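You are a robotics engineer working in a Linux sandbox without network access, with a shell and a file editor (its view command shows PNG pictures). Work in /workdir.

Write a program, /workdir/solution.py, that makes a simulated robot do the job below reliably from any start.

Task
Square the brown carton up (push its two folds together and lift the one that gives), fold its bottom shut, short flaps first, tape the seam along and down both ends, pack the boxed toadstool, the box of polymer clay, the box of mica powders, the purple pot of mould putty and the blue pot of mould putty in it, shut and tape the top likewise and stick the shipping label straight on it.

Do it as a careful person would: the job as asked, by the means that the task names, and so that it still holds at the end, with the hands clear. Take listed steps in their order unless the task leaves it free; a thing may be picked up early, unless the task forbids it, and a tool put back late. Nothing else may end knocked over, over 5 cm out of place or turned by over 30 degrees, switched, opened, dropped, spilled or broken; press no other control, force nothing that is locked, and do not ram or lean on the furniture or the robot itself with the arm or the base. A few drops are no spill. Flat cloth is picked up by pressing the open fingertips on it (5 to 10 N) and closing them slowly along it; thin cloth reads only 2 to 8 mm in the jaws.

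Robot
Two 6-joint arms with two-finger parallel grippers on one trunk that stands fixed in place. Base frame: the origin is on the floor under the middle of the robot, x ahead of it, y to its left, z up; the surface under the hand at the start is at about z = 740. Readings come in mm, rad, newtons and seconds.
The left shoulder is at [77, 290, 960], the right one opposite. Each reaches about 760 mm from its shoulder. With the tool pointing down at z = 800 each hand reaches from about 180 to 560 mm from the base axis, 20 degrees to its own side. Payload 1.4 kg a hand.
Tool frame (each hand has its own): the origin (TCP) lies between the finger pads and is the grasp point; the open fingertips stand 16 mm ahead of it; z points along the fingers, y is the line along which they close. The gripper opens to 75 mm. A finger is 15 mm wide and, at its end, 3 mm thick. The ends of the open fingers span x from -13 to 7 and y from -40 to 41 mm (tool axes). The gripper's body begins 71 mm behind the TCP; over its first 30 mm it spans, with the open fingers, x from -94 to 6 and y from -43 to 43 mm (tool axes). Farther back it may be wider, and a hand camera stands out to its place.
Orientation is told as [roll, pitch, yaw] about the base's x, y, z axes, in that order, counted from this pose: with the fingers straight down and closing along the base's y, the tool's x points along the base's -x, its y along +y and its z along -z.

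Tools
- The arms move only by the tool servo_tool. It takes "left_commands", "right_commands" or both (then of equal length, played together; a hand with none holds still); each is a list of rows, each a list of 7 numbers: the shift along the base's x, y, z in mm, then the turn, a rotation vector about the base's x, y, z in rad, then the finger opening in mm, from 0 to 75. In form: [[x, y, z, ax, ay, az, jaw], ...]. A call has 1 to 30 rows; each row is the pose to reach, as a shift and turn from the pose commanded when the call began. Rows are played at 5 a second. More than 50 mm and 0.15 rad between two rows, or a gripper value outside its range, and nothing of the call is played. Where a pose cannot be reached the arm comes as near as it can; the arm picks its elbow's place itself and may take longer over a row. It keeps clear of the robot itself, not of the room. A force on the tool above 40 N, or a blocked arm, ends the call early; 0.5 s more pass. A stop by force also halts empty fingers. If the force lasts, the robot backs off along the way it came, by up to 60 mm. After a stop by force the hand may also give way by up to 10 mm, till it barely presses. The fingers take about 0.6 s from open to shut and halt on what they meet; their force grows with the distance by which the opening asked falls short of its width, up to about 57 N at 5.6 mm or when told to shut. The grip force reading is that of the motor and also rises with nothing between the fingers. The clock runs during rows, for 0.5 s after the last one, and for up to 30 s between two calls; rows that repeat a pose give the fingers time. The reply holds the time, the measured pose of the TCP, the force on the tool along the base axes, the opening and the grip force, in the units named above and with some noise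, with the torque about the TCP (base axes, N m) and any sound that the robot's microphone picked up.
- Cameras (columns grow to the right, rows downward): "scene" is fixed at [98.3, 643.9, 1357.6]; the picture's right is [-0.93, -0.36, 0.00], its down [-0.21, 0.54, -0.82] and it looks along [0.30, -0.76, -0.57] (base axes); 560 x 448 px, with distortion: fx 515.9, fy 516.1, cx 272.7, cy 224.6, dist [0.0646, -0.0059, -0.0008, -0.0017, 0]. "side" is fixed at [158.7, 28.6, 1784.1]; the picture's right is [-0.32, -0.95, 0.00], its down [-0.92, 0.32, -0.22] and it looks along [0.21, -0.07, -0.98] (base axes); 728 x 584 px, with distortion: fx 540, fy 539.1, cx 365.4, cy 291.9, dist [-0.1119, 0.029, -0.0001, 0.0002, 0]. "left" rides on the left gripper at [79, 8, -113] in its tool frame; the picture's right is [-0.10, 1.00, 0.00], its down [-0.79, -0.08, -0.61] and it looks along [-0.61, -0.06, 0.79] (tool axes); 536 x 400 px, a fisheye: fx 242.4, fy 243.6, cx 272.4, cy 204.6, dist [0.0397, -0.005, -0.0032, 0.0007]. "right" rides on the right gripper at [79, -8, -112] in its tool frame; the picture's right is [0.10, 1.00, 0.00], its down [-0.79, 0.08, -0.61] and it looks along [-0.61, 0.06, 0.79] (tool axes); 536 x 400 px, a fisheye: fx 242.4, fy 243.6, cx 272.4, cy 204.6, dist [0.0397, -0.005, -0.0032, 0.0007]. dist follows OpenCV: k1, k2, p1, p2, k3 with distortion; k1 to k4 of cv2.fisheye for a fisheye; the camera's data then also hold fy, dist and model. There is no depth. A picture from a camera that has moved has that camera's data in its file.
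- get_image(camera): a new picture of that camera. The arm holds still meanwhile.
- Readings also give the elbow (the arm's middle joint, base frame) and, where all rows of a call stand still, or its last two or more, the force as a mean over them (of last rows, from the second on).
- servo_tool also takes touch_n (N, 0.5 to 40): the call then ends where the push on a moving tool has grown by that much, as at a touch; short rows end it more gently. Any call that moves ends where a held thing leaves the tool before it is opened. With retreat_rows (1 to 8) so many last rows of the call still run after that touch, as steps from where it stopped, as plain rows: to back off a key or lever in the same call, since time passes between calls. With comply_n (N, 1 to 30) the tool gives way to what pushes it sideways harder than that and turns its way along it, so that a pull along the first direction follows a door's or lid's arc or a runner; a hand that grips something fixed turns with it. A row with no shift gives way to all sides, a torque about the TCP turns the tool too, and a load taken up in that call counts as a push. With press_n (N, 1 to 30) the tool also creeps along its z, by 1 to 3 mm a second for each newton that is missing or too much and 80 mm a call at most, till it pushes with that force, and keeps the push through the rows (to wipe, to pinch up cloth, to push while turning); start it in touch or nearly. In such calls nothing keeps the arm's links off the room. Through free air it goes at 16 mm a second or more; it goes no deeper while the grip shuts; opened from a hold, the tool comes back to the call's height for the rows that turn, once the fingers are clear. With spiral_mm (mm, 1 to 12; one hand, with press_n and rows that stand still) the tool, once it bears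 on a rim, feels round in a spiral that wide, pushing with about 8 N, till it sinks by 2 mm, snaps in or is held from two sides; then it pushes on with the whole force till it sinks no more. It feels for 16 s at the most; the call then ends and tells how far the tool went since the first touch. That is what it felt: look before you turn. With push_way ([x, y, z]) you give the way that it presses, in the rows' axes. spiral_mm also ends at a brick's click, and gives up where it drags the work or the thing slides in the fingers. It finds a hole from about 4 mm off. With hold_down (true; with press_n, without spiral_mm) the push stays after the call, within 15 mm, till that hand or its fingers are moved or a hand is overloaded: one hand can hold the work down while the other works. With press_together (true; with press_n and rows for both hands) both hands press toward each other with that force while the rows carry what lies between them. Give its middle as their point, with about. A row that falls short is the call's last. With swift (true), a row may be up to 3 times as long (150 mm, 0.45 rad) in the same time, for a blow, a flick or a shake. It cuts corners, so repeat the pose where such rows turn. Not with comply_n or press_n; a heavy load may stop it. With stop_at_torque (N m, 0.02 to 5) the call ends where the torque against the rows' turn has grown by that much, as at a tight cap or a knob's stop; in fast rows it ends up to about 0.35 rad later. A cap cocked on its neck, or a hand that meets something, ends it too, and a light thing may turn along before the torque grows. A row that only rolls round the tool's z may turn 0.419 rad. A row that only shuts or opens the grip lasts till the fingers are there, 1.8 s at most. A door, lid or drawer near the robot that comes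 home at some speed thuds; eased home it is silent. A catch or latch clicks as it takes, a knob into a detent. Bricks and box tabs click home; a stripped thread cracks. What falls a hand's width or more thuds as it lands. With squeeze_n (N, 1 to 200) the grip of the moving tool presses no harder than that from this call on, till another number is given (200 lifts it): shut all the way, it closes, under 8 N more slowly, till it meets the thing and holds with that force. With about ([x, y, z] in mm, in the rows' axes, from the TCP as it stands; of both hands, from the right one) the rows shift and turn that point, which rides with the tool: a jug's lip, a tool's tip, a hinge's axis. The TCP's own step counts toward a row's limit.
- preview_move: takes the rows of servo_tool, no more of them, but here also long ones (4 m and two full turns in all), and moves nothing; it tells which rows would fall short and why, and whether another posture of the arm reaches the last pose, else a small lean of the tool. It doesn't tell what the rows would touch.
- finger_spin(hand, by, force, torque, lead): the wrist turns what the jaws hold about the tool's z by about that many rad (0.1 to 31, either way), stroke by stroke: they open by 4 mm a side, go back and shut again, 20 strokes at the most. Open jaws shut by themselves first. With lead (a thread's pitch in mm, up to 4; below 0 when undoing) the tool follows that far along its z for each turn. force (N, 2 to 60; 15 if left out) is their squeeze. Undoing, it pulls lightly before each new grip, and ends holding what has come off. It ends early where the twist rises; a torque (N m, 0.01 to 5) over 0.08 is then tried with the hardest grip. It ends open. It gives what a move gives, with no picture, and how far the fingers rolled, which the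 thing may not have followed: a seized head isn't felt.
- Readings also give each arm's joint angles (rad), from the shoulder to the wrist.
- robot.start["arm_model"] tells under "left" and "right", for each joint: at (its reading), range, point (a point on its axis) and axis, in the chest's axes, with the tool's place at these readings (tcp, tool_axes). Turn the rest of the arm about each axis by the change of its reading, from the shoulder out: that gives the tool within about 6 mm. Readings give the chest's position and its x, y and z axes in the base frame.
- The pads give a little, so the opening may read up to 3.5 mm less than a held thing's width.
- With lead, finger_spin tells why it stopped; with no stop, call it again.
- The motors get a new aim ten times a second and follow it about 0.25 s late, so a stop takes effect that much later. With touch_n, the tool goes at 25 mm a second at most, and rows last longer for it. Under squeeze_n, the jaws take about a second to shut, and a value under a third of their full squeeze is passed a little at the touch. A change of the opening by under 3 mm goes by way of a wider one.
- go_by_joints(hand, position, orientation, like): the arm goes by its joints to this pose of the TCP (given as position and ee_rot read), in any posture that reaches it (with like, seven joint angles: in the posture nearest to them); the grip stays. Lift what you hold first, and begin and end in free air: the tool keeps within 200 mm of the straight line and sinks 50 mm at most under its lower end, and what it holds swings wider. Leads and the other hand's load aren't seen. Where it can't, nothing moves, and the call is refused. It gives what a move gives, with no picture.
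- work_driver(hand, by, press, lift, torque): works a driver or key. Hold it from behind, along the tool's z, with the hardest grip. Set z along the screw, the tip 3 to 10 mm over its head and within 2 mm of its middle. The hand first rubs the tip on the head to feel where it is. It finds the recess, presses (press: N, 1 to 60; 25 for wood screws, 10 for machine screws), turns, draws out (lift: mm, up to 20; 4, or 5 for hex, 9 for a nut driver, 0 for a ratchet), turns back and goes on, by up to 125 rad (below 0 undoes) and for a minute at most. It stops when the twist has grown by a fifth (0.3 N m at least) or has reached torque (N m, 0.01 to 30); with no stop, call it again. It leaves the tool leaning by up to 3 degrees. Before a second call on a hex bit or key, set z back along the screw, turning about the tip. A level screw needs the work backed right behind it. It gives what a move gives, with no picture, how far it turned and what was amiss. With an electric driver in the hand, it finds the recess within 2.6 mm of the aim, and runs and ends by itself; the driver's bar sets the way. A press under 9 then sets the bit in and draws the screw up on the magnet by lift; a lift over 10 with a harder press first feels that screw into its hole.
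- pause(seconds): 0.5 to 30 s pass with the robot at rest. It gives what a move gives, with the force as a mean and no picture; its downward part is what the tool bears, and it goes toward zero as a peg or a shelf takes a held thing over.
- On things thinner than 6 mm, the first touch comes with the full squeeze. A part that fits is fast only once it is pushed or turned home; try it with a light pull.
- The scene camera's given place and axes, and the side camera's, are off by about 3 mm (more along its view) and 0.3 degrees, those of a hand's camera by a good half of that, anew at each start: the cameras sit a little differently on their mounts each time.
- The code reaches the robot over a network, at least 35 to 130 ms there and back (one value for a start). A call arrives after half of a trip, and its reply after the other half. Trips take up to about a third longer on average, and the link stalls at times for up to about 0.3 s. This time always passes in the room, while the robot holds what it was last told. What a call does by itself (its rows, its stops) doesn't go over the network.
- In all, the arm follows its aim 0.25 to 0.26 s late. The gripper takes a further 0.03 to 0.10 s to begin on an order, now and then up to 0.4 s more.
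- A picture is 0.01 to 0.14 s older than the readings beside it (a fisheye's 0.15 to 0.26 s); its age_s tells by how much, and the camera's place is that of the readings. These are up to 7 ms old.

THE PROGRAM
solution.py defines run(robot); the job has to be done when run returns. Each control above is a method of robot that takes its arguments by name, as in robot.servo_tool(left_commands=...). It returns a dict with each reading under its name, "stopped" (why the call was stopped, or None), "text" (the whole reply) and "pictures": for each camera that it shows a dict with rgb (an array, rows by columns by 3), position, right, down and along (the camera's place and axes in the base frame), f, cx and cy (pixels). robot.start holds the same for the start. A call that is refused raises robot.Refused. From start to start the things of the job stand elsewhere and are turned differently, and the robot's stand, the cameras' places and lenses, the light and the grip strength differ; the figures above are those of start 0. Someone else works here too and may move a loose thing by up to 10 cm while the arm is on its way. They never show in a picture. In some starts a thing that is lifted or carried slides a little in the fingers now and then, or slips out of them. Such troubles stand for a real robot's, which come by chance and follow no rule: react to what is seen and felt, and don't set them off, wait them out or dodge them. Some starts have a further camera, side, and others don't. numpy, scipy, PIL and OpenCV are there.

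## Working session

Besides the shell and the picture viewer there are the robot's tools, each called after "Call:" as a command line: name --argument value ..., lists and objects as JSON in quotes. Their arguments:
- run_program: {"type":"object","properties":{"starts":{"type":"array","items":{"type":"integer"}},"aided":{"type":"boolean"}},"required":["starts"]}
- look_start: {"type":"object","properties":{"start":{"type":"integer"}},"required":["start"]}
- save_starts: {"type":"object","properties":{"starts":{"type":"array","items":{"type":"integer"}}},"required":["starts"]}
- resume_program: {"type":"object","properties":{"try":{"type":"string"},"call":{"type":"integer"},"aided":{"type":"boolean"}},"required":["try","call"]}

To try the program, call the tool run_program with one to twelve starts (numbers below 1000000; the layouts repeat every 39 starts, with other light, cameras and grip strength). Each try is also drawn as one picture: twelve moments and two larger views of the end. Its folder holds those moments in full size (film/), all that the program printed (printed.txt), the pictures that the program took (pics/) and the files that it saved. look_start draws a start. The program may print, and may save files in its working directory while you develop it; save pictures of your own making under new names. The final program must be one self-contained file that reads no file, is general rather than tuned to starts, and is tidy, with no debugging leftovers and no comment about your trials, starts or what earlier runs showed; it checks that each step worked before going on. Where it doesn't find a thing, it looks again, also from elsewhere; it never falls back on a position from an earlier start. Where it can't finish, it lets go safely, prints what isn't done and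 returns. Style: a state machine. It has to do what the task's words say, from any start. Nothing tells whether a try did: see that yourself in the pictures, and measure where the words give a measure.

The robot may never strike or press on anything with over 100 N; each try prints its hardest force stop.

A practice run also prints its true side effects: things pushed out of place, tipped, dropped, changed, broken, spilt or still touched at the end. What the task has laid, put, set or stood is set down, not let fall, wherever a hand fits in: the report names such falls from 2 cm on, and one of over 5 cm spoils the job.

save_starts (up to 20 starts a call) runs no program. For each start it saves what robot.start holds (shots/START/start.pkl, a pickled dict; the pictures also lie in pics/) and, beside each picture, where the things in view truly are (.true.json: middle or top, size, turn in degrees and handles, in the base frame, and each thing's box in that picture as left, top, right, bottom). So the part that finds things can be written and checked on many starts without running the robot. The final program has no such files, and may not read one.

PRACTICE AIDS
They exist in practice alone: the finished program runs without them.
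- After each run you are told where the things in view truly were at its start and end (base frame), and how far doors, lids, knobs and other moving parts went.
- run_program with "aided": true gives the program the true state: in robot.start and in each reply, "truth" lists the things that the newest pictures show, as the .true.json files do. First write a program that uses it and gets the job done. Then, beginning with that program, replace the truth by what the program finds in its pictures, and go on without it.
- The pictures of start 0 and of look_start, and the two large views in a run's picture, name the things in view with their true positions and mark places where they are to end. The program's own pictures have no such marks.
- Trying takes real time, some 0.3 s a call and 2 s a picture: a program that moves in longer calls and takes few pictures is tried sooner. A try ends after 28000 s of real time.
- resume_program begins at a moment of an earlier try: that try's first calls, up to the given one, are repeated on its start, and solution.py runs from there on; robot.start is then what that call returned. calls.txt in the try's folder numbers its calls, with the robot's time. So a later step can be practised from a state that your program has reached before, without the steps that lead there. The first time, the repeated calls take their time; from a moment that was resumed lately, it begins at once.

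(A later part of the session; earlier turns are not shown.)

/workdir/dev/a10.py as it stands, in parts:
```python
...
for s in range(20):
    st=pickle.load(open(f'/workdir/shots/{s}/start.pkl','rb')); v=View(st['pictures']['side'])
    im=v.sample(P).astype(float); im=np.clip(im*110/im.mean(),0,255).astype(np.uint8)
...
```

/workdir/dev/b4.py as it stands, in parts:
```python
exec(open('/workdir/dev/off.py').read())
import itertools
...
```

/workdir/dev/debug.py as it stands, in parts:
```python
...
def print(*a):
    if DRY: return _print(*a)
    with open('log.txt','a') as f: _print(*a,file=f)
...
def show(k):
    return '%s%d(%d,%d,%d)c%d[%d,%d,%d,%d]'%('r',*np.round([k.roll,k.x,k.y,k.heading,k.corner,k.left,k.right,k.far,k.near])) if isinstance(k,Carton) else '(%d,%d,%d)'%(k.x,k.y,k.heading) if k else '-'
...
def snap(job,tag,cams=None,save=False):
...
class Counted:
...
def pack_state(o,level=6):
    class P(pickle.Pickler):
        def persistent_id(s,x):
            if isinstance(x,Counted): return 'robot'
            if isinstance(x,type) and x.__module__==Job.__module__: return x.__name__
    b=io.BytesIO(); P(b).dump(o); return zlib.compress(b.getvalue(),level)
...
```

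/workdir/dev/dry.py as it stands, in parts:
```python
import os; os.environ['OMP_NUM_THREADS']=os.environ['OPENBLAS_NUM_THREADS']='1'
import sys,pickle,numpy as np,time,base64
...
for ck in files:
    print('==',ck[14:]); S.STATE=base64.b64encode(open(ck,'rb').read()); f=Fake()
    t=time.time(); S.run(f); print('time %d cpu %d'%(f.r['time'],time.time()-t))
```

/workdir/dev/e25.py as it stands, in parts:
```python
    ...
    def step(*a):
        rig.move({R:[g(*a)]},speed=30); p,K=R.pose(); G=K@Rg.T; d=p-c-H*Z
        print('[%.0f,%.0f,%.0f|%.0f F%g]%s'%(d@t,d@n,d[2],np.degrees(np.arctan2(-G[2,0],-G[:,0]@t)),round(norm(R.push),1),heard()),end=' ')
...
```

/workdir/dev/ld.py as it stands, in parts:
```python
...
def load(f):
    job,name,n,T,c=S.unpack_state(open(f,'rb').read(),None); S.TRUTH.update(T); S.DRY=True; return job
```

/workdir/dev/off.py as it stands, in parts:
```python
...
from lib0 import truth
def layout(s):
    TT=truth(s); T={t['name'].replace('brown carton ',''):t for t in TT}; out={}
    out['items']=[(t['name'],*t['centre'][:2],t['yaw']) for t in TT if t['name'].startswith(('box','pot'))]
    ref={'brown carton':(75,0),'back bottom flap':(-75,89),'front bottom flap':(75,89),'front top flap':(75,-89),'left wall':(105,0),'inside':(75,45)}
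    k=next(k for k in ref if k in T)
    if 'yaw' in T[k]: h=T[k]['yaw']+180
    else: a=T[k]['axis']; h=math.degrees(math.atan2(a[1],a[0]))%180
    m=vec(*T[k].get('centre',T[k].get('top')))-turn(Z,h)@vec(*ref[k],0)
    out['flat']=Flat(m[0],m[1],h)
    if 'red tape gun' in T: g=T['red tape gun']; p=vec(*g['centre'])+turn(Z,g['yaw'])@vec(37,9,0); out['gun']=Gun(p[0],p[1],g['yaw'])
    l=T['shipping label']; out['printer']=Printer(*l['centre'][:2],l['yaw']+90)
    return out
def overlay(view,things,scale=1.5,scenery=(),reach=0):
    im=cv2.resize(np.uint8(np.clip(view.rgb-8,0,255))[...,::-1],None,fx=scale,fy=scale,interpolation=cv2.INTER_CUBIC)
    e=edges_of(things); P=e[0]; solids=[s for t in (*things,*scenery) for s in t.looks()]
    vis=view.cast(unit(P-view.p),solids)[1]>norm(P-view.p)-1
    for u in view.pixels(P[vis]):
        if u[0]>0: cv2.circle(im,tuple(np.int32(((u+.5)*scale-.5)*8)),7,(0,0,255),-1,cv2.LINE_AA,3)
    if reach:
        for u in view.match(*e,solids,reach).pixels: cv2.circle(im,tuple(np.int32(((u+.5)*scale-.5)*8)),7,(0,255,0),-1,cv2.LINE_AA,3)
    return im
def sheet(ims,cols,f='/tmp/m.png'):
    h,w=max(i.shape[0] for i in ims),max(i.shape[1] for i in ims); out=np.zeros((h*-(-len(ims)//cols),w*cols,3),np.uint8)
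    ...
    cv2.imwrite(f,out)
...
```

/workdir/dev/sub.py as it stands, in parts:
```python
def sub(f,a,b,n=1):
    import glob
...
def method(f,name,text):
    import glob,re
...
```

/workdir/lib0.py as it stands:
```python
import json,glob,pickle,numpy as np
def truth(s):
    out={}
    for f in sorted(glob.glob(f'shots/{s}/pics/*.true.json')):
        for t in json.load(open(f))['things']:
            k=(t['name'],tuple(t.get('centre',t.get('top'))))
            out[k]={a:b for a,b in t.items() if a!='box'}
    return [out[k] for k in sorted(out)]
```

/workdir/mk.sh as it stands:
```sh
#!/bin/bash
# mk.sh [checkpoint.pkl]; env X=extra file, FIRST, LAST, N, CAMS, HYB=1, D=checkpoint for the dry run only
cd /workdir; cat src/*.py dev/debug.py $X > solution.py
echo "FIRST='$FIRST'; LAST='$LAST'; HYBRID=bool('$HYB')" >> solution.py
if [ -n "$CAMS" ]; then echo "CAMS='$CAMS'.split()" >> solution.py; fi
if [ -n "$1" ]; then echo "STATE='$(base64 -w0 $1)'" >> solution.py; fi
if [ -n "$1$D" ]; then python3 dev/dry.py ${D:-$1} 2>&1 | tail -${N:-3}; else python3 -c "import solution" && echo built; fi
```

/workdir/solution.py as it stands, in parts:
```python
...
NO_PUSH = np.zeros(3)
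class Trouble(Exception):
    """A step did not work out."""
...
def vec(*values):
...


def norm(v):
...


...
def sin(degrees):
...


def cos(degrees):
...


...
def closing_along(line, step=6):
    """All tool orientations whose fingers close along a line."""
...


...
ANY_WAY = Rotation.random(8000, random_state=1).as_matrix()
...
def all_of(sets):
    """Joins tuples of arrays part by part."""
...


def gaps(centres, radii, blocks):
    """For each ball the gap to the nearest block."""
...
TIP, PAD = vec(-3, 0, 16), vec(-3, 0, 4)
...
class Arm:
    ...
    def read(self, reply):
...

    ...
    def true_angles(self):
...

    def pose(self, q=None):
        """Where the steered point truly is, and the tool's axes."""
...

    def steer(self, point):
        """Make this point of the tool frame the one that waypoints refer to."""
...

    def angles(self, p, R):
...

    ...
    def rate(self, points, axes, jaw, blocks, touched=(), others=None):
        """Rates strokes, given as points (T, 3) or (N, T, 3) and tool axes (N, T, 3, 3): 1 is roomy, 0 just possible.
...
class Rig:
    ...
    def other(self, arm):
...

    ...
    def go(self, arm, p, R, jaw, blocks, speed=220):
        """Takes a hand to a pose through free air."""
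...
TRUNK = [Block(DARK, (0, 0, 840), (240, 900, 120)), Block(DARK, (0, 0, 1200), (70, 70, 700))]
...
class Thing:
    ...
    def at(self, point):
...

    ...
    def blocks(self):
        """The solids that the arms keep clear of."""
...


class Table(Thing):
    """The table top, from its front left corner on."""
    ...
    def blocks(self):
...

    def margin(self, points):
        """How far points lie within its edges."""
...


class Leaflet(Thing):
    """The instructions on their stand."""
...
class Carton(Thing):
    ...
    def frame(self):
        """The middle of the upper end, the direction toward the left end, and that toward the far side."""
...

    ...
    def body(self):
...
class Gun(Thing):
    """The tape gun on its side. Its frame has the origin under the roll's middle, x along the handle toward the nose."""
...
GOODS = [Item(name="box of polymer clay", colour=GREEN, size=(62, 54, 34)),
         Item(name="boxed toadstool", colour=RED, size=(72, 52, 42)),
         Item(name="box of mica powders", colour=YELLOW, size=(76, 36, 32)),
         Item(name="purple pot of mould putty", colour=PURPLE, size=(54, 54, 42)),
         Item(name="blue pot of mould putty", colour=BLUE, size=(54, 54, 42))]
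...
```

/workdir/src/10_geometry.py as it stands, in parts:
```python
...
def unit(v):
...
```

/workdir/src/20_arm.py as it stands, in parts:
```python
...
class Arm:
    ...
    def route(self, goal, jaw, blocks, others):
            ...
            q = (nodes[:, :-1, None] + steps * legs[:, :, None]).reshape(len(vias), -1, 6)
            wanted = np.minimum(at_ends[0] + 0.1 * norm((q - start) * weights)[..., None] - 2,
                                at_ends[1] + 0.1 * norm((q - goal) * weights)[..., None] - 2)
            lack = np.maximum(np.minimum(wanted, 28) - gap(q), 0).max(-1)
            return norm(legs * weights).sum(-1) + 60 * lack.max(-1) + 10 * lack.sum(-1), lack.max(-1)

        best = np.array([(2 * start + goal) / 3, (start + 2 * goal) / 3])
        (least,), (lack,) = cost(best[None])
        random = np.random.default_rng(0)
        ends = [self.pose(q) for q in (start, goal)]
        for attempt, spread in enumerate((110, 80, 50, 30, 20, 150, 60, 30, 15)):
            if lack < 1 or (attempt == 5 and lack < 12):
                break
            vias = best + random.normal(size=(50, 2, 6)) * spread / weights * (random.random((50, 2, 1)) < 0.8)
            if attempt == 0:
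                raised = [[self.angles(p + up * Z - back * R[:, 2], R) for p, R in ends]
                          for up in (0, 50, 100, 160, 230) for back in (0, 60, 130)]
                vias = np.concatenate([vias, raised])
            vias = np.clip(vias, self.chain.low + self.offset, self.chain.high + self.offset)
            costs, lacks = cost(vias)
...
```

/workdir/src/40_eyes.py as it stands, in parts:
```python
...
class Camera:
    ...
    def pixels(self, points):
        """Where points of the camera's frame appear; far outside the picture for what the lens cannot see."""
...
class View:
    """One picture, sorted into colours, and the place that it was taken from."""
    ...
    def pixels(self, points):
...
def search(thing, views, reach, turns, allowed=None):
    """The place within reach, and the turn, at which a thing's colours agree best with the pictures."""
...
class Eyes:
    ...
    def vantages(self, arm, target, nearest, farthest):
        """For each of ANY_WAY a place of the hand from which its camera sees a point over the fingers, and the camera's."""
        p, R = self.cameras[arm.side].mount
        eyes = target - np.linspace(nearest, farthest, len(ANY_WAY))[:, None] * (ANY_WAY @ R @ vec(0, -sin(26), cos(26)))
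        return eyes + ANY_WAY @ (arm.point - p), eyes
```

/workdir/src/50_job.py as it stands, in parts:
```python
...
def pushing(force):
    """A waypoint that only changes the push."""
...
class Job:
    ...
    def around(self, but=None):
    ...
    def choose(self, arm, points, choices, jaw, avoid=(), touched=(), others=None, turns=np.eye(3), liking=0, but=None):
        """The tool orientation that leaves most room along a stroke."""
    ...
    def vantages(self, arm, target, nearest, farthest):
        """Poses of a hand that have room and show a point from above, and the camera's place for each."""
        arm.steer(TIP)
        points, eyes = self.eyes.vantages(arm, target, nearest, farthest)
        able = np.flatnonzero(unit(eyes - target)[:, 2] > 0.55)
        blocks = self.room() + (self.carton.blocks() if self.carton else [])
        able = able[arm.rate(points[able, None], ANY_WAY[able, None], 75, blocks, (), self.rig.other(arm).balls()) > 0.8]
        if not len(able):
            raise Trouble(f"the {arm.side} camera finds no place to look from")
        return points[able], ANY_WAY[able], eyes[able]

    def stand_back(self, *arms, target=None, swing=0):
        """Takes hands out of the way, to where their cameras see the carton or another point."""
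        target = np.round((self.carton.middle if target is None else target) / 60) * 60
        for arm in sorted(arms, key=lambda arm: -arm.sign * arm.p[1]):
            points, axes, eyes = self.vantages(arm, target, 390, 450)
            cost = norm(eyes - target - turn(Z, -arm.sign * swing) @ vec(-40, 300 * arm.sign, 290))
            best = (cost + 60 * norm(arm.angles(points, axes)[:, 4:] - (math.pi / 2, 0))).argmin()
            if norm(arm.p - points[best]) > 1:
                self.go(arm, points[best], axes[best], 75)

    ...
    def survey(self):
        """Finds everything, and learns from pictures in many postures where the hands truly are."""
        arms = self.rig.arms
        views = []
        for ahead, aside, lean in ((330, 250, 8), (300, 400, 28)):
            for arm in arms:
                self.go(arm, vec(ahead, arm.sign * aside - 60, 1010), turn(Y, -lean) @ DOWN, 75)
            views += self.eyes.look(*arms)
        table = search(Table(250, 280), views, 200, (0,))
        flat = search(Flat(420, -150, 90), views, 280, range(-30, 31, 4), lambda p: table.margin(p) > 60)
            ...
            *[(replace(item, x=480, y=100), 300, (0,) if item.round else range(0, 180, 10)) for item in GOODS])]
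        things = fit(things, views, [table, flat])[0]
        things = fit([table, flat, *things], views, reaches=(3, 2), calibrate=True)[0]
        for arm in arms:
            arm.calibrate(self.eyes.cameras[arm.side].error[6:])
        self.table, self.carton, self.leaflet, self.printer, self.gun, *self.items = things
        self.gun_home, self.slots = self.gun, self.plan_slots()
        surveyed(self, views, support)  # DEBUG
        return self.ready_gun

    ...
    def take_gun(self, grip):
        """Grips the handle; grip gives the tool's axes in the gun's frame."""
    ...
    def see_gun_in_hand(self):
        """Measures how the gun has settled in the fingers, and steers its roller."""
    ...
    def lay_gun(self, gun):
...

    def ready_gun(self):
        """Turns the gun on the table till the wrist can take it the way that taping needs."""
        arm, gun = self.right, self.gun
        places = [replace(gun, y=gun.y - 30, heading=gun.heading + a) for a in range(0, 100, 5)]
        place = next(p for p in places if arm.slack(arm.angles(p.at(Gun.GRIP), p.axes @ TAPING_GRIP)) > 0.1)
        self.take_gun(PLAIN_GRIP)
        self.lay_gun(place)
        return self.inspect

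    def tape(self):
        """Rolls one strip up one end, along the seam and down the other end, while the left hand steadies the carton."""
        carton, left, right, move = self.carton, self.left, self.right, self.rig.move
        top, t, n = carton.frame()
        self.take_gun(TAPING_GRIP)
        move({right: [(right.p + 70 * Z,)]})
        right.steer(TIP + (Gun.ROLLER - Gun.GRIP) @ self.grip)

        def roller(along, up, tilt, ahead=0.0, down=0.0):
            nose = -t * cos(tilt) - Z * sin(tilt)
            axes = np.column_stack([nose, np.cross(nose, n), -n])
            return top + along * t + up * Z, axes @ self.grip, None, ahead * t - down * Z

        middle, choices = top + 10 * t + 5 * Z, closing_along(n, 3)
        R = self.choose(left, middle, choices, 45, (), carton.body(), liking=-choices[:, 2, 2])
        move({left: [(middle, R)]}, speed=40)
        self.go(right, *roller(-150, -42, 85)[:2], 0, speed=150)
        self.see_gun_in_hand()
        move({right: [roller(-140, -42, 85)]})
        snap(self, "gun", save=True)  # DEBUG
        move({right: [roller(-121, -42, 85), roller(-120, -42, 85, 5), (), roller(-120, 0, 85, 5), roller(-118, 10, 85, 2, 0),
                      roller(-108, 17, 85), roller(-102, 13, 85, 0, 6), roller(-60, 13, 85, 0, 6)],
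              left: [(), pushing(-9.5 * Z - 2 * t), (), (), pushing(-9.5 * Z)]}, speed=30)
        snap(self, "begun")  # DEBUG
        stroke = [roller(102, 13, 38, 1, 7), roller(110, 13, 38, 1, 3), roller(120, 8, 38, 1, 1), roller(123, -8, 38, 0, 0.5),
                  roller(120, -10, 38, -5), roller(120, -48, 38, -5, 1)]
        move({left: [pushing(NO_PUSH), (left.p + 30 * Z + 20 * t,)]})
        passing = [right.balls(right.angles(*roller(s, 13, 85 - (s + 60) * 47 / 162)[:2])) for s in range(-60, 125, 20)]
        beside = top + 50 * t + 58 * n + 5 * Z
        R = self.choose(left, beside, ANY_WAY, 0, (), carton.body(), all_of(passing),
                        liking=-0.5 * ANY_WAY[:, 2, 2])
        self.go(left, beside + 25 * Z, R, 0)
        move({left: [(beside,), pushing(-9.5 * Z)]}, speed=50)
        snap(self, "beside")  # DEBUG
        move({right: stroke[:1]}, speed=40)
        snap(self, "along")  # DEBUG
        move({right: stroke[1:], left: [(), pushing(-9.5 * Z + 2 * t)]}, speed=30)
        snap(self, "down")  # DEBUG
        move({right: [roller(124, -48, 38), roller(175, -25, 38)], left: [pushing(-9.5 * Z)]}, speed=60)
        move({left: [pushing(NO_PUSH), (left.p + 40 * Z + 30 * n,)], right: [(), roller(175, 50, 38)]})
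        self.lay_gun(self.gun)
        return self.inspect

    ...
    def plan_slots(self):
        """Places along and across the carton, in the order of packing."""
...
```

View /tmp/m.png

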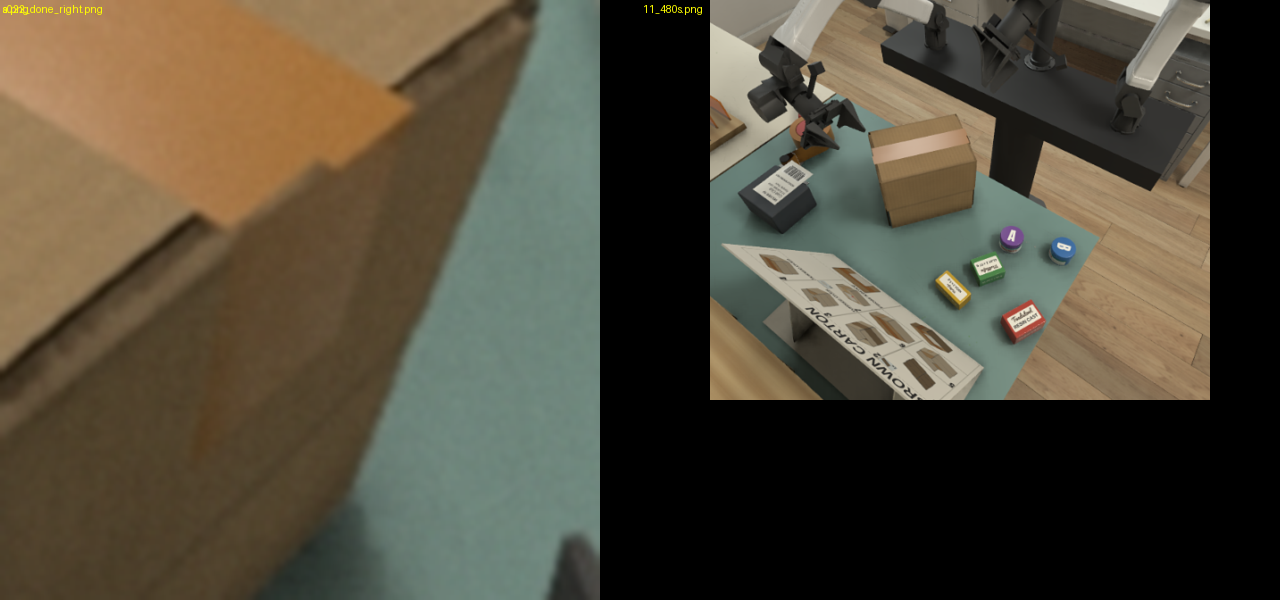

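```bash
cd /workdir; cat > /tmp/e.py <<'EOF'
import sys; sys.path.insert(0,'/workdir/dev')
from sub import *
method('50','tape','''
    def tape(self):
        """Rolls one strip up one end, along the seam and down the other end, while the left hand steadies the carton."""
        carton, left, right, move = self.carton, self.left, self.right, self.rig.move
        top, t, n = carton.frame()
        self.take_gun(TAPING_GRIP)
        move({right: [(right.p + 70 * Z,)]})
        right.steer(TIP + (Gun.ROLLER - Gun.GRIP) @ self.grip)

        def roller(along, up, ahead=0.0, down=0.0):
            tilt = np.interp(along, (-60, 95), (85, 38))
            nose = -t * cos(tilt) - Z * sin(tilt)
            axes = np.column_stack([nose, np.cross(nose, n), -n])
            return top + along * t + up * Z, axes @ self.grip, None, ahead * t - down * Z

        def roll(*steps, speed=30):
            move({right: [roller(*step) for step in steps], left: [pushing(-9.5 * Z - 0.4 * step[2] * t) for step in steps]}, speed)
            snap(self, "roll")  # DEBUG
            if norm(right.pose()[0] - right.p) > 25:
                raise Trouble("the tape gun is held up")

        middle, choices = top + 10 * t + 5 * Z, closing_along(n, 3)
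        R = self.choose(left, middle, choices, 45, (), carton.body(), liking=-choices[:, 2, 2])
        move({left: [(middle, R)]}, speed=40)
        self.go(right, *roller(-150, -60)[:2], 0, speed=150)
        self.see_gun_in_hand()
        roll((-140, -62, 0), (-120, -62, 0), (-117, -62, 5), (-117, -62, 5), (-117, -6, 5, -0.7), (-115, 4, 3, -0.5),
             (-108, 11, 1.3), (-98, 12, 0.7, 1.5), (-90, 13, 0.7, 6), (-60, 13, 0.7, 6))
        move({left: [pushing(NO_PUSH), (left.p + 30 * Z + 20 * t,)]})
        passing = [right.balls(right.angles(*roller(along, 13)[:2])) for along in range(-60, 125, 20)]
        beside = top + 50 * t + 58 * n + 5 * Z
        R = self.choose(left, beside, ANY_WAY, 0, (), carton.body(), all_of(passing), liking=-0.5 * ANY_WAY[:, 2, 2])
        self.go(left, beside + 25 * Z, R, 0)
        move({left: [(beside,), pushing(-9.5 * Z)]}, speed=50)
        roll((10, 13, 0.6, 6), (85, 12, 0.5, 6), speed=40)
        roll((100, 11, 0.5, 4), (108, 10, 0.3, 2), (115, 6, -0.5, 1.3), (118, -3, -2, 1), (118, -12, -5, 0.7), (118, -62, -5, 0.7))
        move({right: [roller(124, -62), roller(175, -35)], left: [pushing(-9.5 * Z)]}, speed=60)
        move({left: [pushing(NO_PUSH), (left.p + 40 * Z + 30 * n,)], right: [(), roller(175, 50)]})
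        self.lay_gun(self.gun)
        return self.inspect
''')
method('50','ready_gun','''
    def ready_gun(self):
        """Lays the gun out of the way, turned so that the wrist can take it as taping needs."""
        arm, flat = self.right, self.carton
        arm.steer(TIP)
        places = [Gun(*flat.at(vec(-along, aside, 0))[:2], heading)
                  for along in (330, 350, 370) for aside in range(-140, 141, 20) for heading in range(0, 91, 5)]
        balls, axes = np.array([gun.at(Gun.BALLS[:, :3]) for gun in places]), np.array([gun.axes for gun in places])
        strokes = np.array([gun.at(Gun.GRIP + np.outer((0, 70), Z)) for gun in places])
        score = np.min([gaps(balls, Gun.BALLS[:, 3], self.around(self.gun) + flat.blocks()).min(-1) / 50,
                        self.table.margin(balls[:, 1:4]).min(-1) / 25,
                        *[arm.rate(strokes, axes[:, None] @ grip, 65, TRUNK + self.around(self.gun)) / 0.6
                          for grip in (PLAIN_GRIP, TAPING_GRIP)]], 0)
        best = (np.minimum(score, 1) - norm(balls - self.gun.at(Gun.BALLS[:, :3])).mean(-1) / 1000).argmax()
        print("  park %.2f" % score[best], show(self.gun), show(places[best]))  # DEBUG
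        self.take_gun(PLAIN_GRIP)
        self.lay_gun(places[best])
        return self.inspect
''')
sub('50','''        able = able[arm.rate(points[able, None], ANY_WAY[able, None], 75, blocks, (), self.rig.other(arm).balls()) > 0.8]
        if not len(able):
            raise Trouble(f"the {arm.side} camera finds no place to look from")
''','''        score = arm.rate(points[able, None], ANY_WAY[able, None], 75, blocks, (), self.rig.other(arm).balls())
        able = able[score > np.clip(0.7 * score.max(), 0, 0.4)]
        if not len(able):
            raise Trouble(f"the {arm.side} camera finds no place to look from")
''')
EOF
python3 /tmp/e.py; ./mk.sh; mkdir -p syn; cat > dev/syn.py <<'EOF'
import os; os.environ['OMP_NUM_THREADS']=os.environ['OPENBLAS_NUM_THREADS']='1'
import sys; sys.path.insert(0,'/workdir')
import solution as S
from solution import *
from lib0 import truth
S.DRY=True
exec('def layout'+open('/workdir/dev/off.py').read().split('def layout')[1].split('def overlay')[0])
P={}
if os.path.exists('syn/places.pkl'): P=pickle.load(open('syn/places.pkl','rb'))
for s in range(20):
    class Rb: Refused=None
    r=Rb(); r.start=pickle.load(open(f'shots/{s}/start.pkl','rb')); job=Job(Counted(r,0,{})); L=layout(s); flat=L['flat']
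    if s not in P:
        balls=all_of(a.balls() for a in job.rig.arms)
        V=[View(c,r.start['pictures'][n]['rgb'],c.arm and c.arm.true_angles(),balls) for n,c in job.eyes.cameras.items()]
        table=search(Table(250,280),V,200,(0,)); (table,f2),_=fit([table,flat],V,reaches=(30,20,12,6,3),calibrate=True)
        gun=L.get('gun') or search(Gun(*flat.at(-290*X)[:2]),V,120,range(-10,30,5))
        items=[]; left=list(L['items'])
        for g in GOODS:
            t=next((t for t in left if t[0] in g.name),None)
            if t: left.remove(t)
            else: k=search(replace(g,x=480,y=120),V,280,range(0,180,10)); t=(0,k.x,k.y,k.heading)
            items.append(t[1:])
        P[s]=((table.x,table.y),(gun.x,gun.y,gun.heading),items)
    tb,g,items=P[s]
    job.table=Table(*tb); job.leaflet=Leaflet(*job.table.at(vec(495,-262,0))[:2]); job.printer=L['printer']; job.gun=job.gun_home=Gun(*g); job.carton=flat
    job.items=[replace(k,x=t[0],y=t[1],heading=0 if k.round else t[2]) for k,t in zip(GOODS,items)]; job.slots=job.plan_slots()
    if len(sys.argv)>1: print(s,show(job.table),show(flat),(job.gun.origin-flat.origin)@flat.axes,'%d'%g[2],show(job.printer))
    open(f'syn/{s:02d}.pkl','wb').write(pack_state((job,'ready_gun',0,{},0)))
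pickle.dump(P,open('syn/places.pkl','wb'))
EOF
python3 dev/syn.py v; cat > all.sh <<'EOF'
#!/bin/bash
# dry run on all synthetic layouts
cd /workdir; python3 dev/dry.py syn/0?.pkl > /tmp/d0.txt 2>&1 & python3 dev/dry.py syn/1?.pkl > /tmp/d1.txt 2>&1; wait
cat /tmp/d0.txt /tmp/d1.txt | grep -v -E "^CK|gun in hand${V:+|$V}" | tr -s ' ' | tr '\n' ';' | sed 's/== syn\//\n/g; s/.pkl//g; s/tight //g'
EOF
chmod +x all.sh; LAST=pack ./mk.sh; time ./all.sh
```

```text
built
0 (211,237,0) (310,-187,95) [-319.1  -57.7    0. ] 0 (606,-346,-19)
1 (318,393,0) (505,-40,90) [-325.2    0.1    0. ] 6 (675,-285,0)
2 (319,294,0) (463,-172,98) [-309.8    2.8    0. ] -5 (788,-309,31)
3 (212,294,0) (429,-125,71) [-267.9  -64.3    0. ] 5 (684,-383,22)
4 (213,340,0) (388,-135,82) [-281.1  -59.2    0. ] 13 (615,-261,21)
5 (220,327,0) (459,-109,102) [-235.3   45.6    0. ] 10 (664,-318,-6)
6 (215,175,0) (366,-267,100) [-287.4  -77.6    0. ] 15 (707,-439,-38)
7 (159,334,0) (355,-90,90) [-334.    8.    0.] 5 (525,-335,0)
8 (261,336,0) (426,-112,110) [-283.5    6.1    0. ] 10 (705,-348,-2)
9 (214,330,0) (386,-127,93) [-237.9    1.3    0. ] 25 (663,-245,-9)
10 (259,288,0) (455,-140,90) [-326.    4.    0.] 5 (625,-385,0)
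11 (315,289,0) (440,-174,93) [-312.3  -17.8    0. ] 5 (735,-402,-8)
12 (263,295,0) (488,-95,103) [-303.8  118.1    0. ] -10 (670,-359,-33)
13 (313,374,0) (504,-82,76) [-235.2  -54.7    0. ] 0 (712,-186,-30)
14 (211,394,0) (341,-66,80) [-306.2  -92.2    0. ] 0 (692,-254,-18)
15 (312,193,0) (499,-251,109) [-228.5   80.4    0. ] 10 (703,-505,-24)
16 (215,298,0) (432,-149,87) [-284.3  -31.7    0. ] 15 (667,-318,-34)
17 (220,196,0) (387,-247,93) [-234.9  -18.9    0. ] 5 (611,-432,6)
18 (263,295,0) (449,-181,84) [-277.9  -38.9    0. ] 0 (642,-391,2)
19 (312,287,0) (505,-140,90) [-326.   -0.    0.] 5 (675,-385,0)
built
== 0; park 1.41 (395,-500,0) (379,-512,20); square 1176 left -0.06;TROUBLE the right camera finds no place to look from [('inspect', 1143), ('find', 1128), ('stand_back', 1063), ('vantages', 1056)] ;time 54 cpu 1;== 1; park 0.56 (504,-365,6) (425,-370,35); fold_long_flaps 1293 left 0.06;time 421 cpu 14;== 2; park 0.22 (503,-479,-5) (449,-507,20); fold_long_flaps 1293 left 0.13;time 420 cpu 13;== 3; park 1.41 (403,-400,5) (378,-457,25); fold_long_flaps 1293 left 0.00;time 406 cpu 16;== 4; park 0.58 (408,-421,13) (362,-464,15); fold_long_flaps 1293 left 0.00;time 405 cpu 12;== 5; park 0.66 (463,-349,10) (410,-457,25); fold_long_flaps 1293 left 0.00;time 426 cpu 15;== 6; park 1.16 (492,-537,15) (482,-582,25); fold_long_flaps 1293 left 0.11;time 362 cpu 14;== 7; park 1.02 (347,-424,5) (295,-420,35); fold_long_flaps 1293 left 0.18;time 426 cpu 13;== 8; park 0.42 (517,-380,10) (501,-436,35); fold_long_flaps 1293 left 0.00;time 405 cpu 11;== 9; park 0.79 (398,-365,25) (364,-459,20); fold_long_flaps 1293 left 0.00;time 407 cpu 13;== 0; park 1.14 (451,-466,5) (395,-470,25); fold_long_flaps 1293 left 0.00;time 406 cpu 13;== 1; park 0.37 (475,-485,5) (438,-505,20); fold_long_flaps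 1293 left 0.10;time 425 cpu 13;== 2; park 1.09 (442,-417,-10) (426,-448,30); fold_long_flaps 1293 left 0.00;time 406 cpu 14;== 3; park 0.47 (501,-324,0) (425,-402,30); fold_long_flaps 1293 left 0.09;time 417 cpu 15;== 4; park 0.33 (379,-384,0) (363,-405,20); fold_long_flaps 1293 left 0.00;time 398 cpu 13;== 5; park 0.54 (497,-494,10) (493,-603,20);strain 0.92 roll 1402;time 378 cpu 12;== 6; park 1.11 (448,-435,15) (374,-477,20); fold_long_flaps 1293 left 0.00;time 404 cpu 16;== 7; park 1.25 (419,-481,5) (425,-576,20); fold_long_flaps 1293 left 0.14;time 361 cpu 11;== 8; park 0.46 (458,-462,0) (394,-507,15); fold_long_flaps 1293 left 0.09;time 412 cpu 10;== 9; park 1.06 (505,-466,5) (445,-470,30); fold_long_flaps 1293 left 0.17;time 403 cpu 14;
real	2m17.907s
user	3m24.760s
sys	0m50.716s
```

```bash
cd /workdir; sed -i "s/print('==',ck\[14:\])/print('==',ck[9:])/" dev/dry.py; cat > /tmp/e.py <<'EOF'
import sys; sys.path.insert(0,'/workdir/dev')
from sub import *
sub('50','''Gun(*flat.at(vec(-along, aside, 0))[:2], heading)
                  for along in (330, 350, 370) for aside in range(-140, 141, 20) for heading in range(0, 91, 5)]''','''Gun(*self.table.at(vec(ahead, -aside, 0))[:2], heading)
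                  for ahead in range(80, 320, 20) for aside in (785, 810) for heading in range(0, 91, 5)]''')
sub('50','''                        self.table.margin(balls[:, 1:4]).min(-1) / 25,
''','')
sub('40','''        eyes = target - np.linspace(nearest, farthest, len(ANY_WAY))[:, None] * (ANY_WAY @ R @ vec(0, -sin(26), cos(26)))
''','''        random = np.random.default_rng(0)
        rays = unit(random.uniform((-0.45, -0.55, 1), (0.45, -0.4, 1), (len(ANY_WAY), 3))) @ R.T
        eyes = target - random.uniform(nearest, farthest, (len(rays), 1)) * np.einsum("nij,nj->ni", ANY_WAY, rays)
''')
sub('50',"self.vantages(arm, target, 390, 450)","self.vantages(arm, target, 360, 460)")
EOF
python3 /tmp/e.py; cat >> dev/off.py <<'EOF'
import io,zlib
SUPPORT=[0,0]
def unpack(f):
    class U(pickle.Unpickler):
        def persistent_load(s,k): return None if k=='robot' else globals().get(k) or type(k,(),{})
    return U(io.BytesIO(zlib.decompress(open(f,'rb').read()))).load()
def case(f):
    D=unpack(f); D['views']=[View(*r) for r in D['views']]; return D
exec('def delta'+open('/workdir/dev/debug.py').read().split('def delta')[1].split('def heard')[0])
def cases(pattern,word='carton r'):
    for d in sorted(glob.glob('/workdir/runs/'+pattern)):
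        if os.path.exists(d+'/log.txt'):
          for l in open(d+'/log.txt'):
            if word in l and ' guess ' in l: yield d+'/v%03d.pkl'%int(l.split()[0])
EOF
cat > /tmp/t1.py <<'EOF'
exec(open('/workdir/dev/off.py').read())
ims=[]
for f in ('059_start1/v010','059_start2/v014','059_start15/v012'):
    D=case('runs/'+f+'.pkl'); k=D['truth']
    for v in D['views']:
        im=overlay(v,[k],2); u=np.int32(v.pixels(k.middle)*2); im=cv2.copyMakeBorder(im,230,230,230,230,0); ims.append(im[u[1]:u[1]+460,u[0]:u[0]+460])
sheet(ims,4)
EOF
python3 /tmp/t1.py
```

```text
(no output)
```

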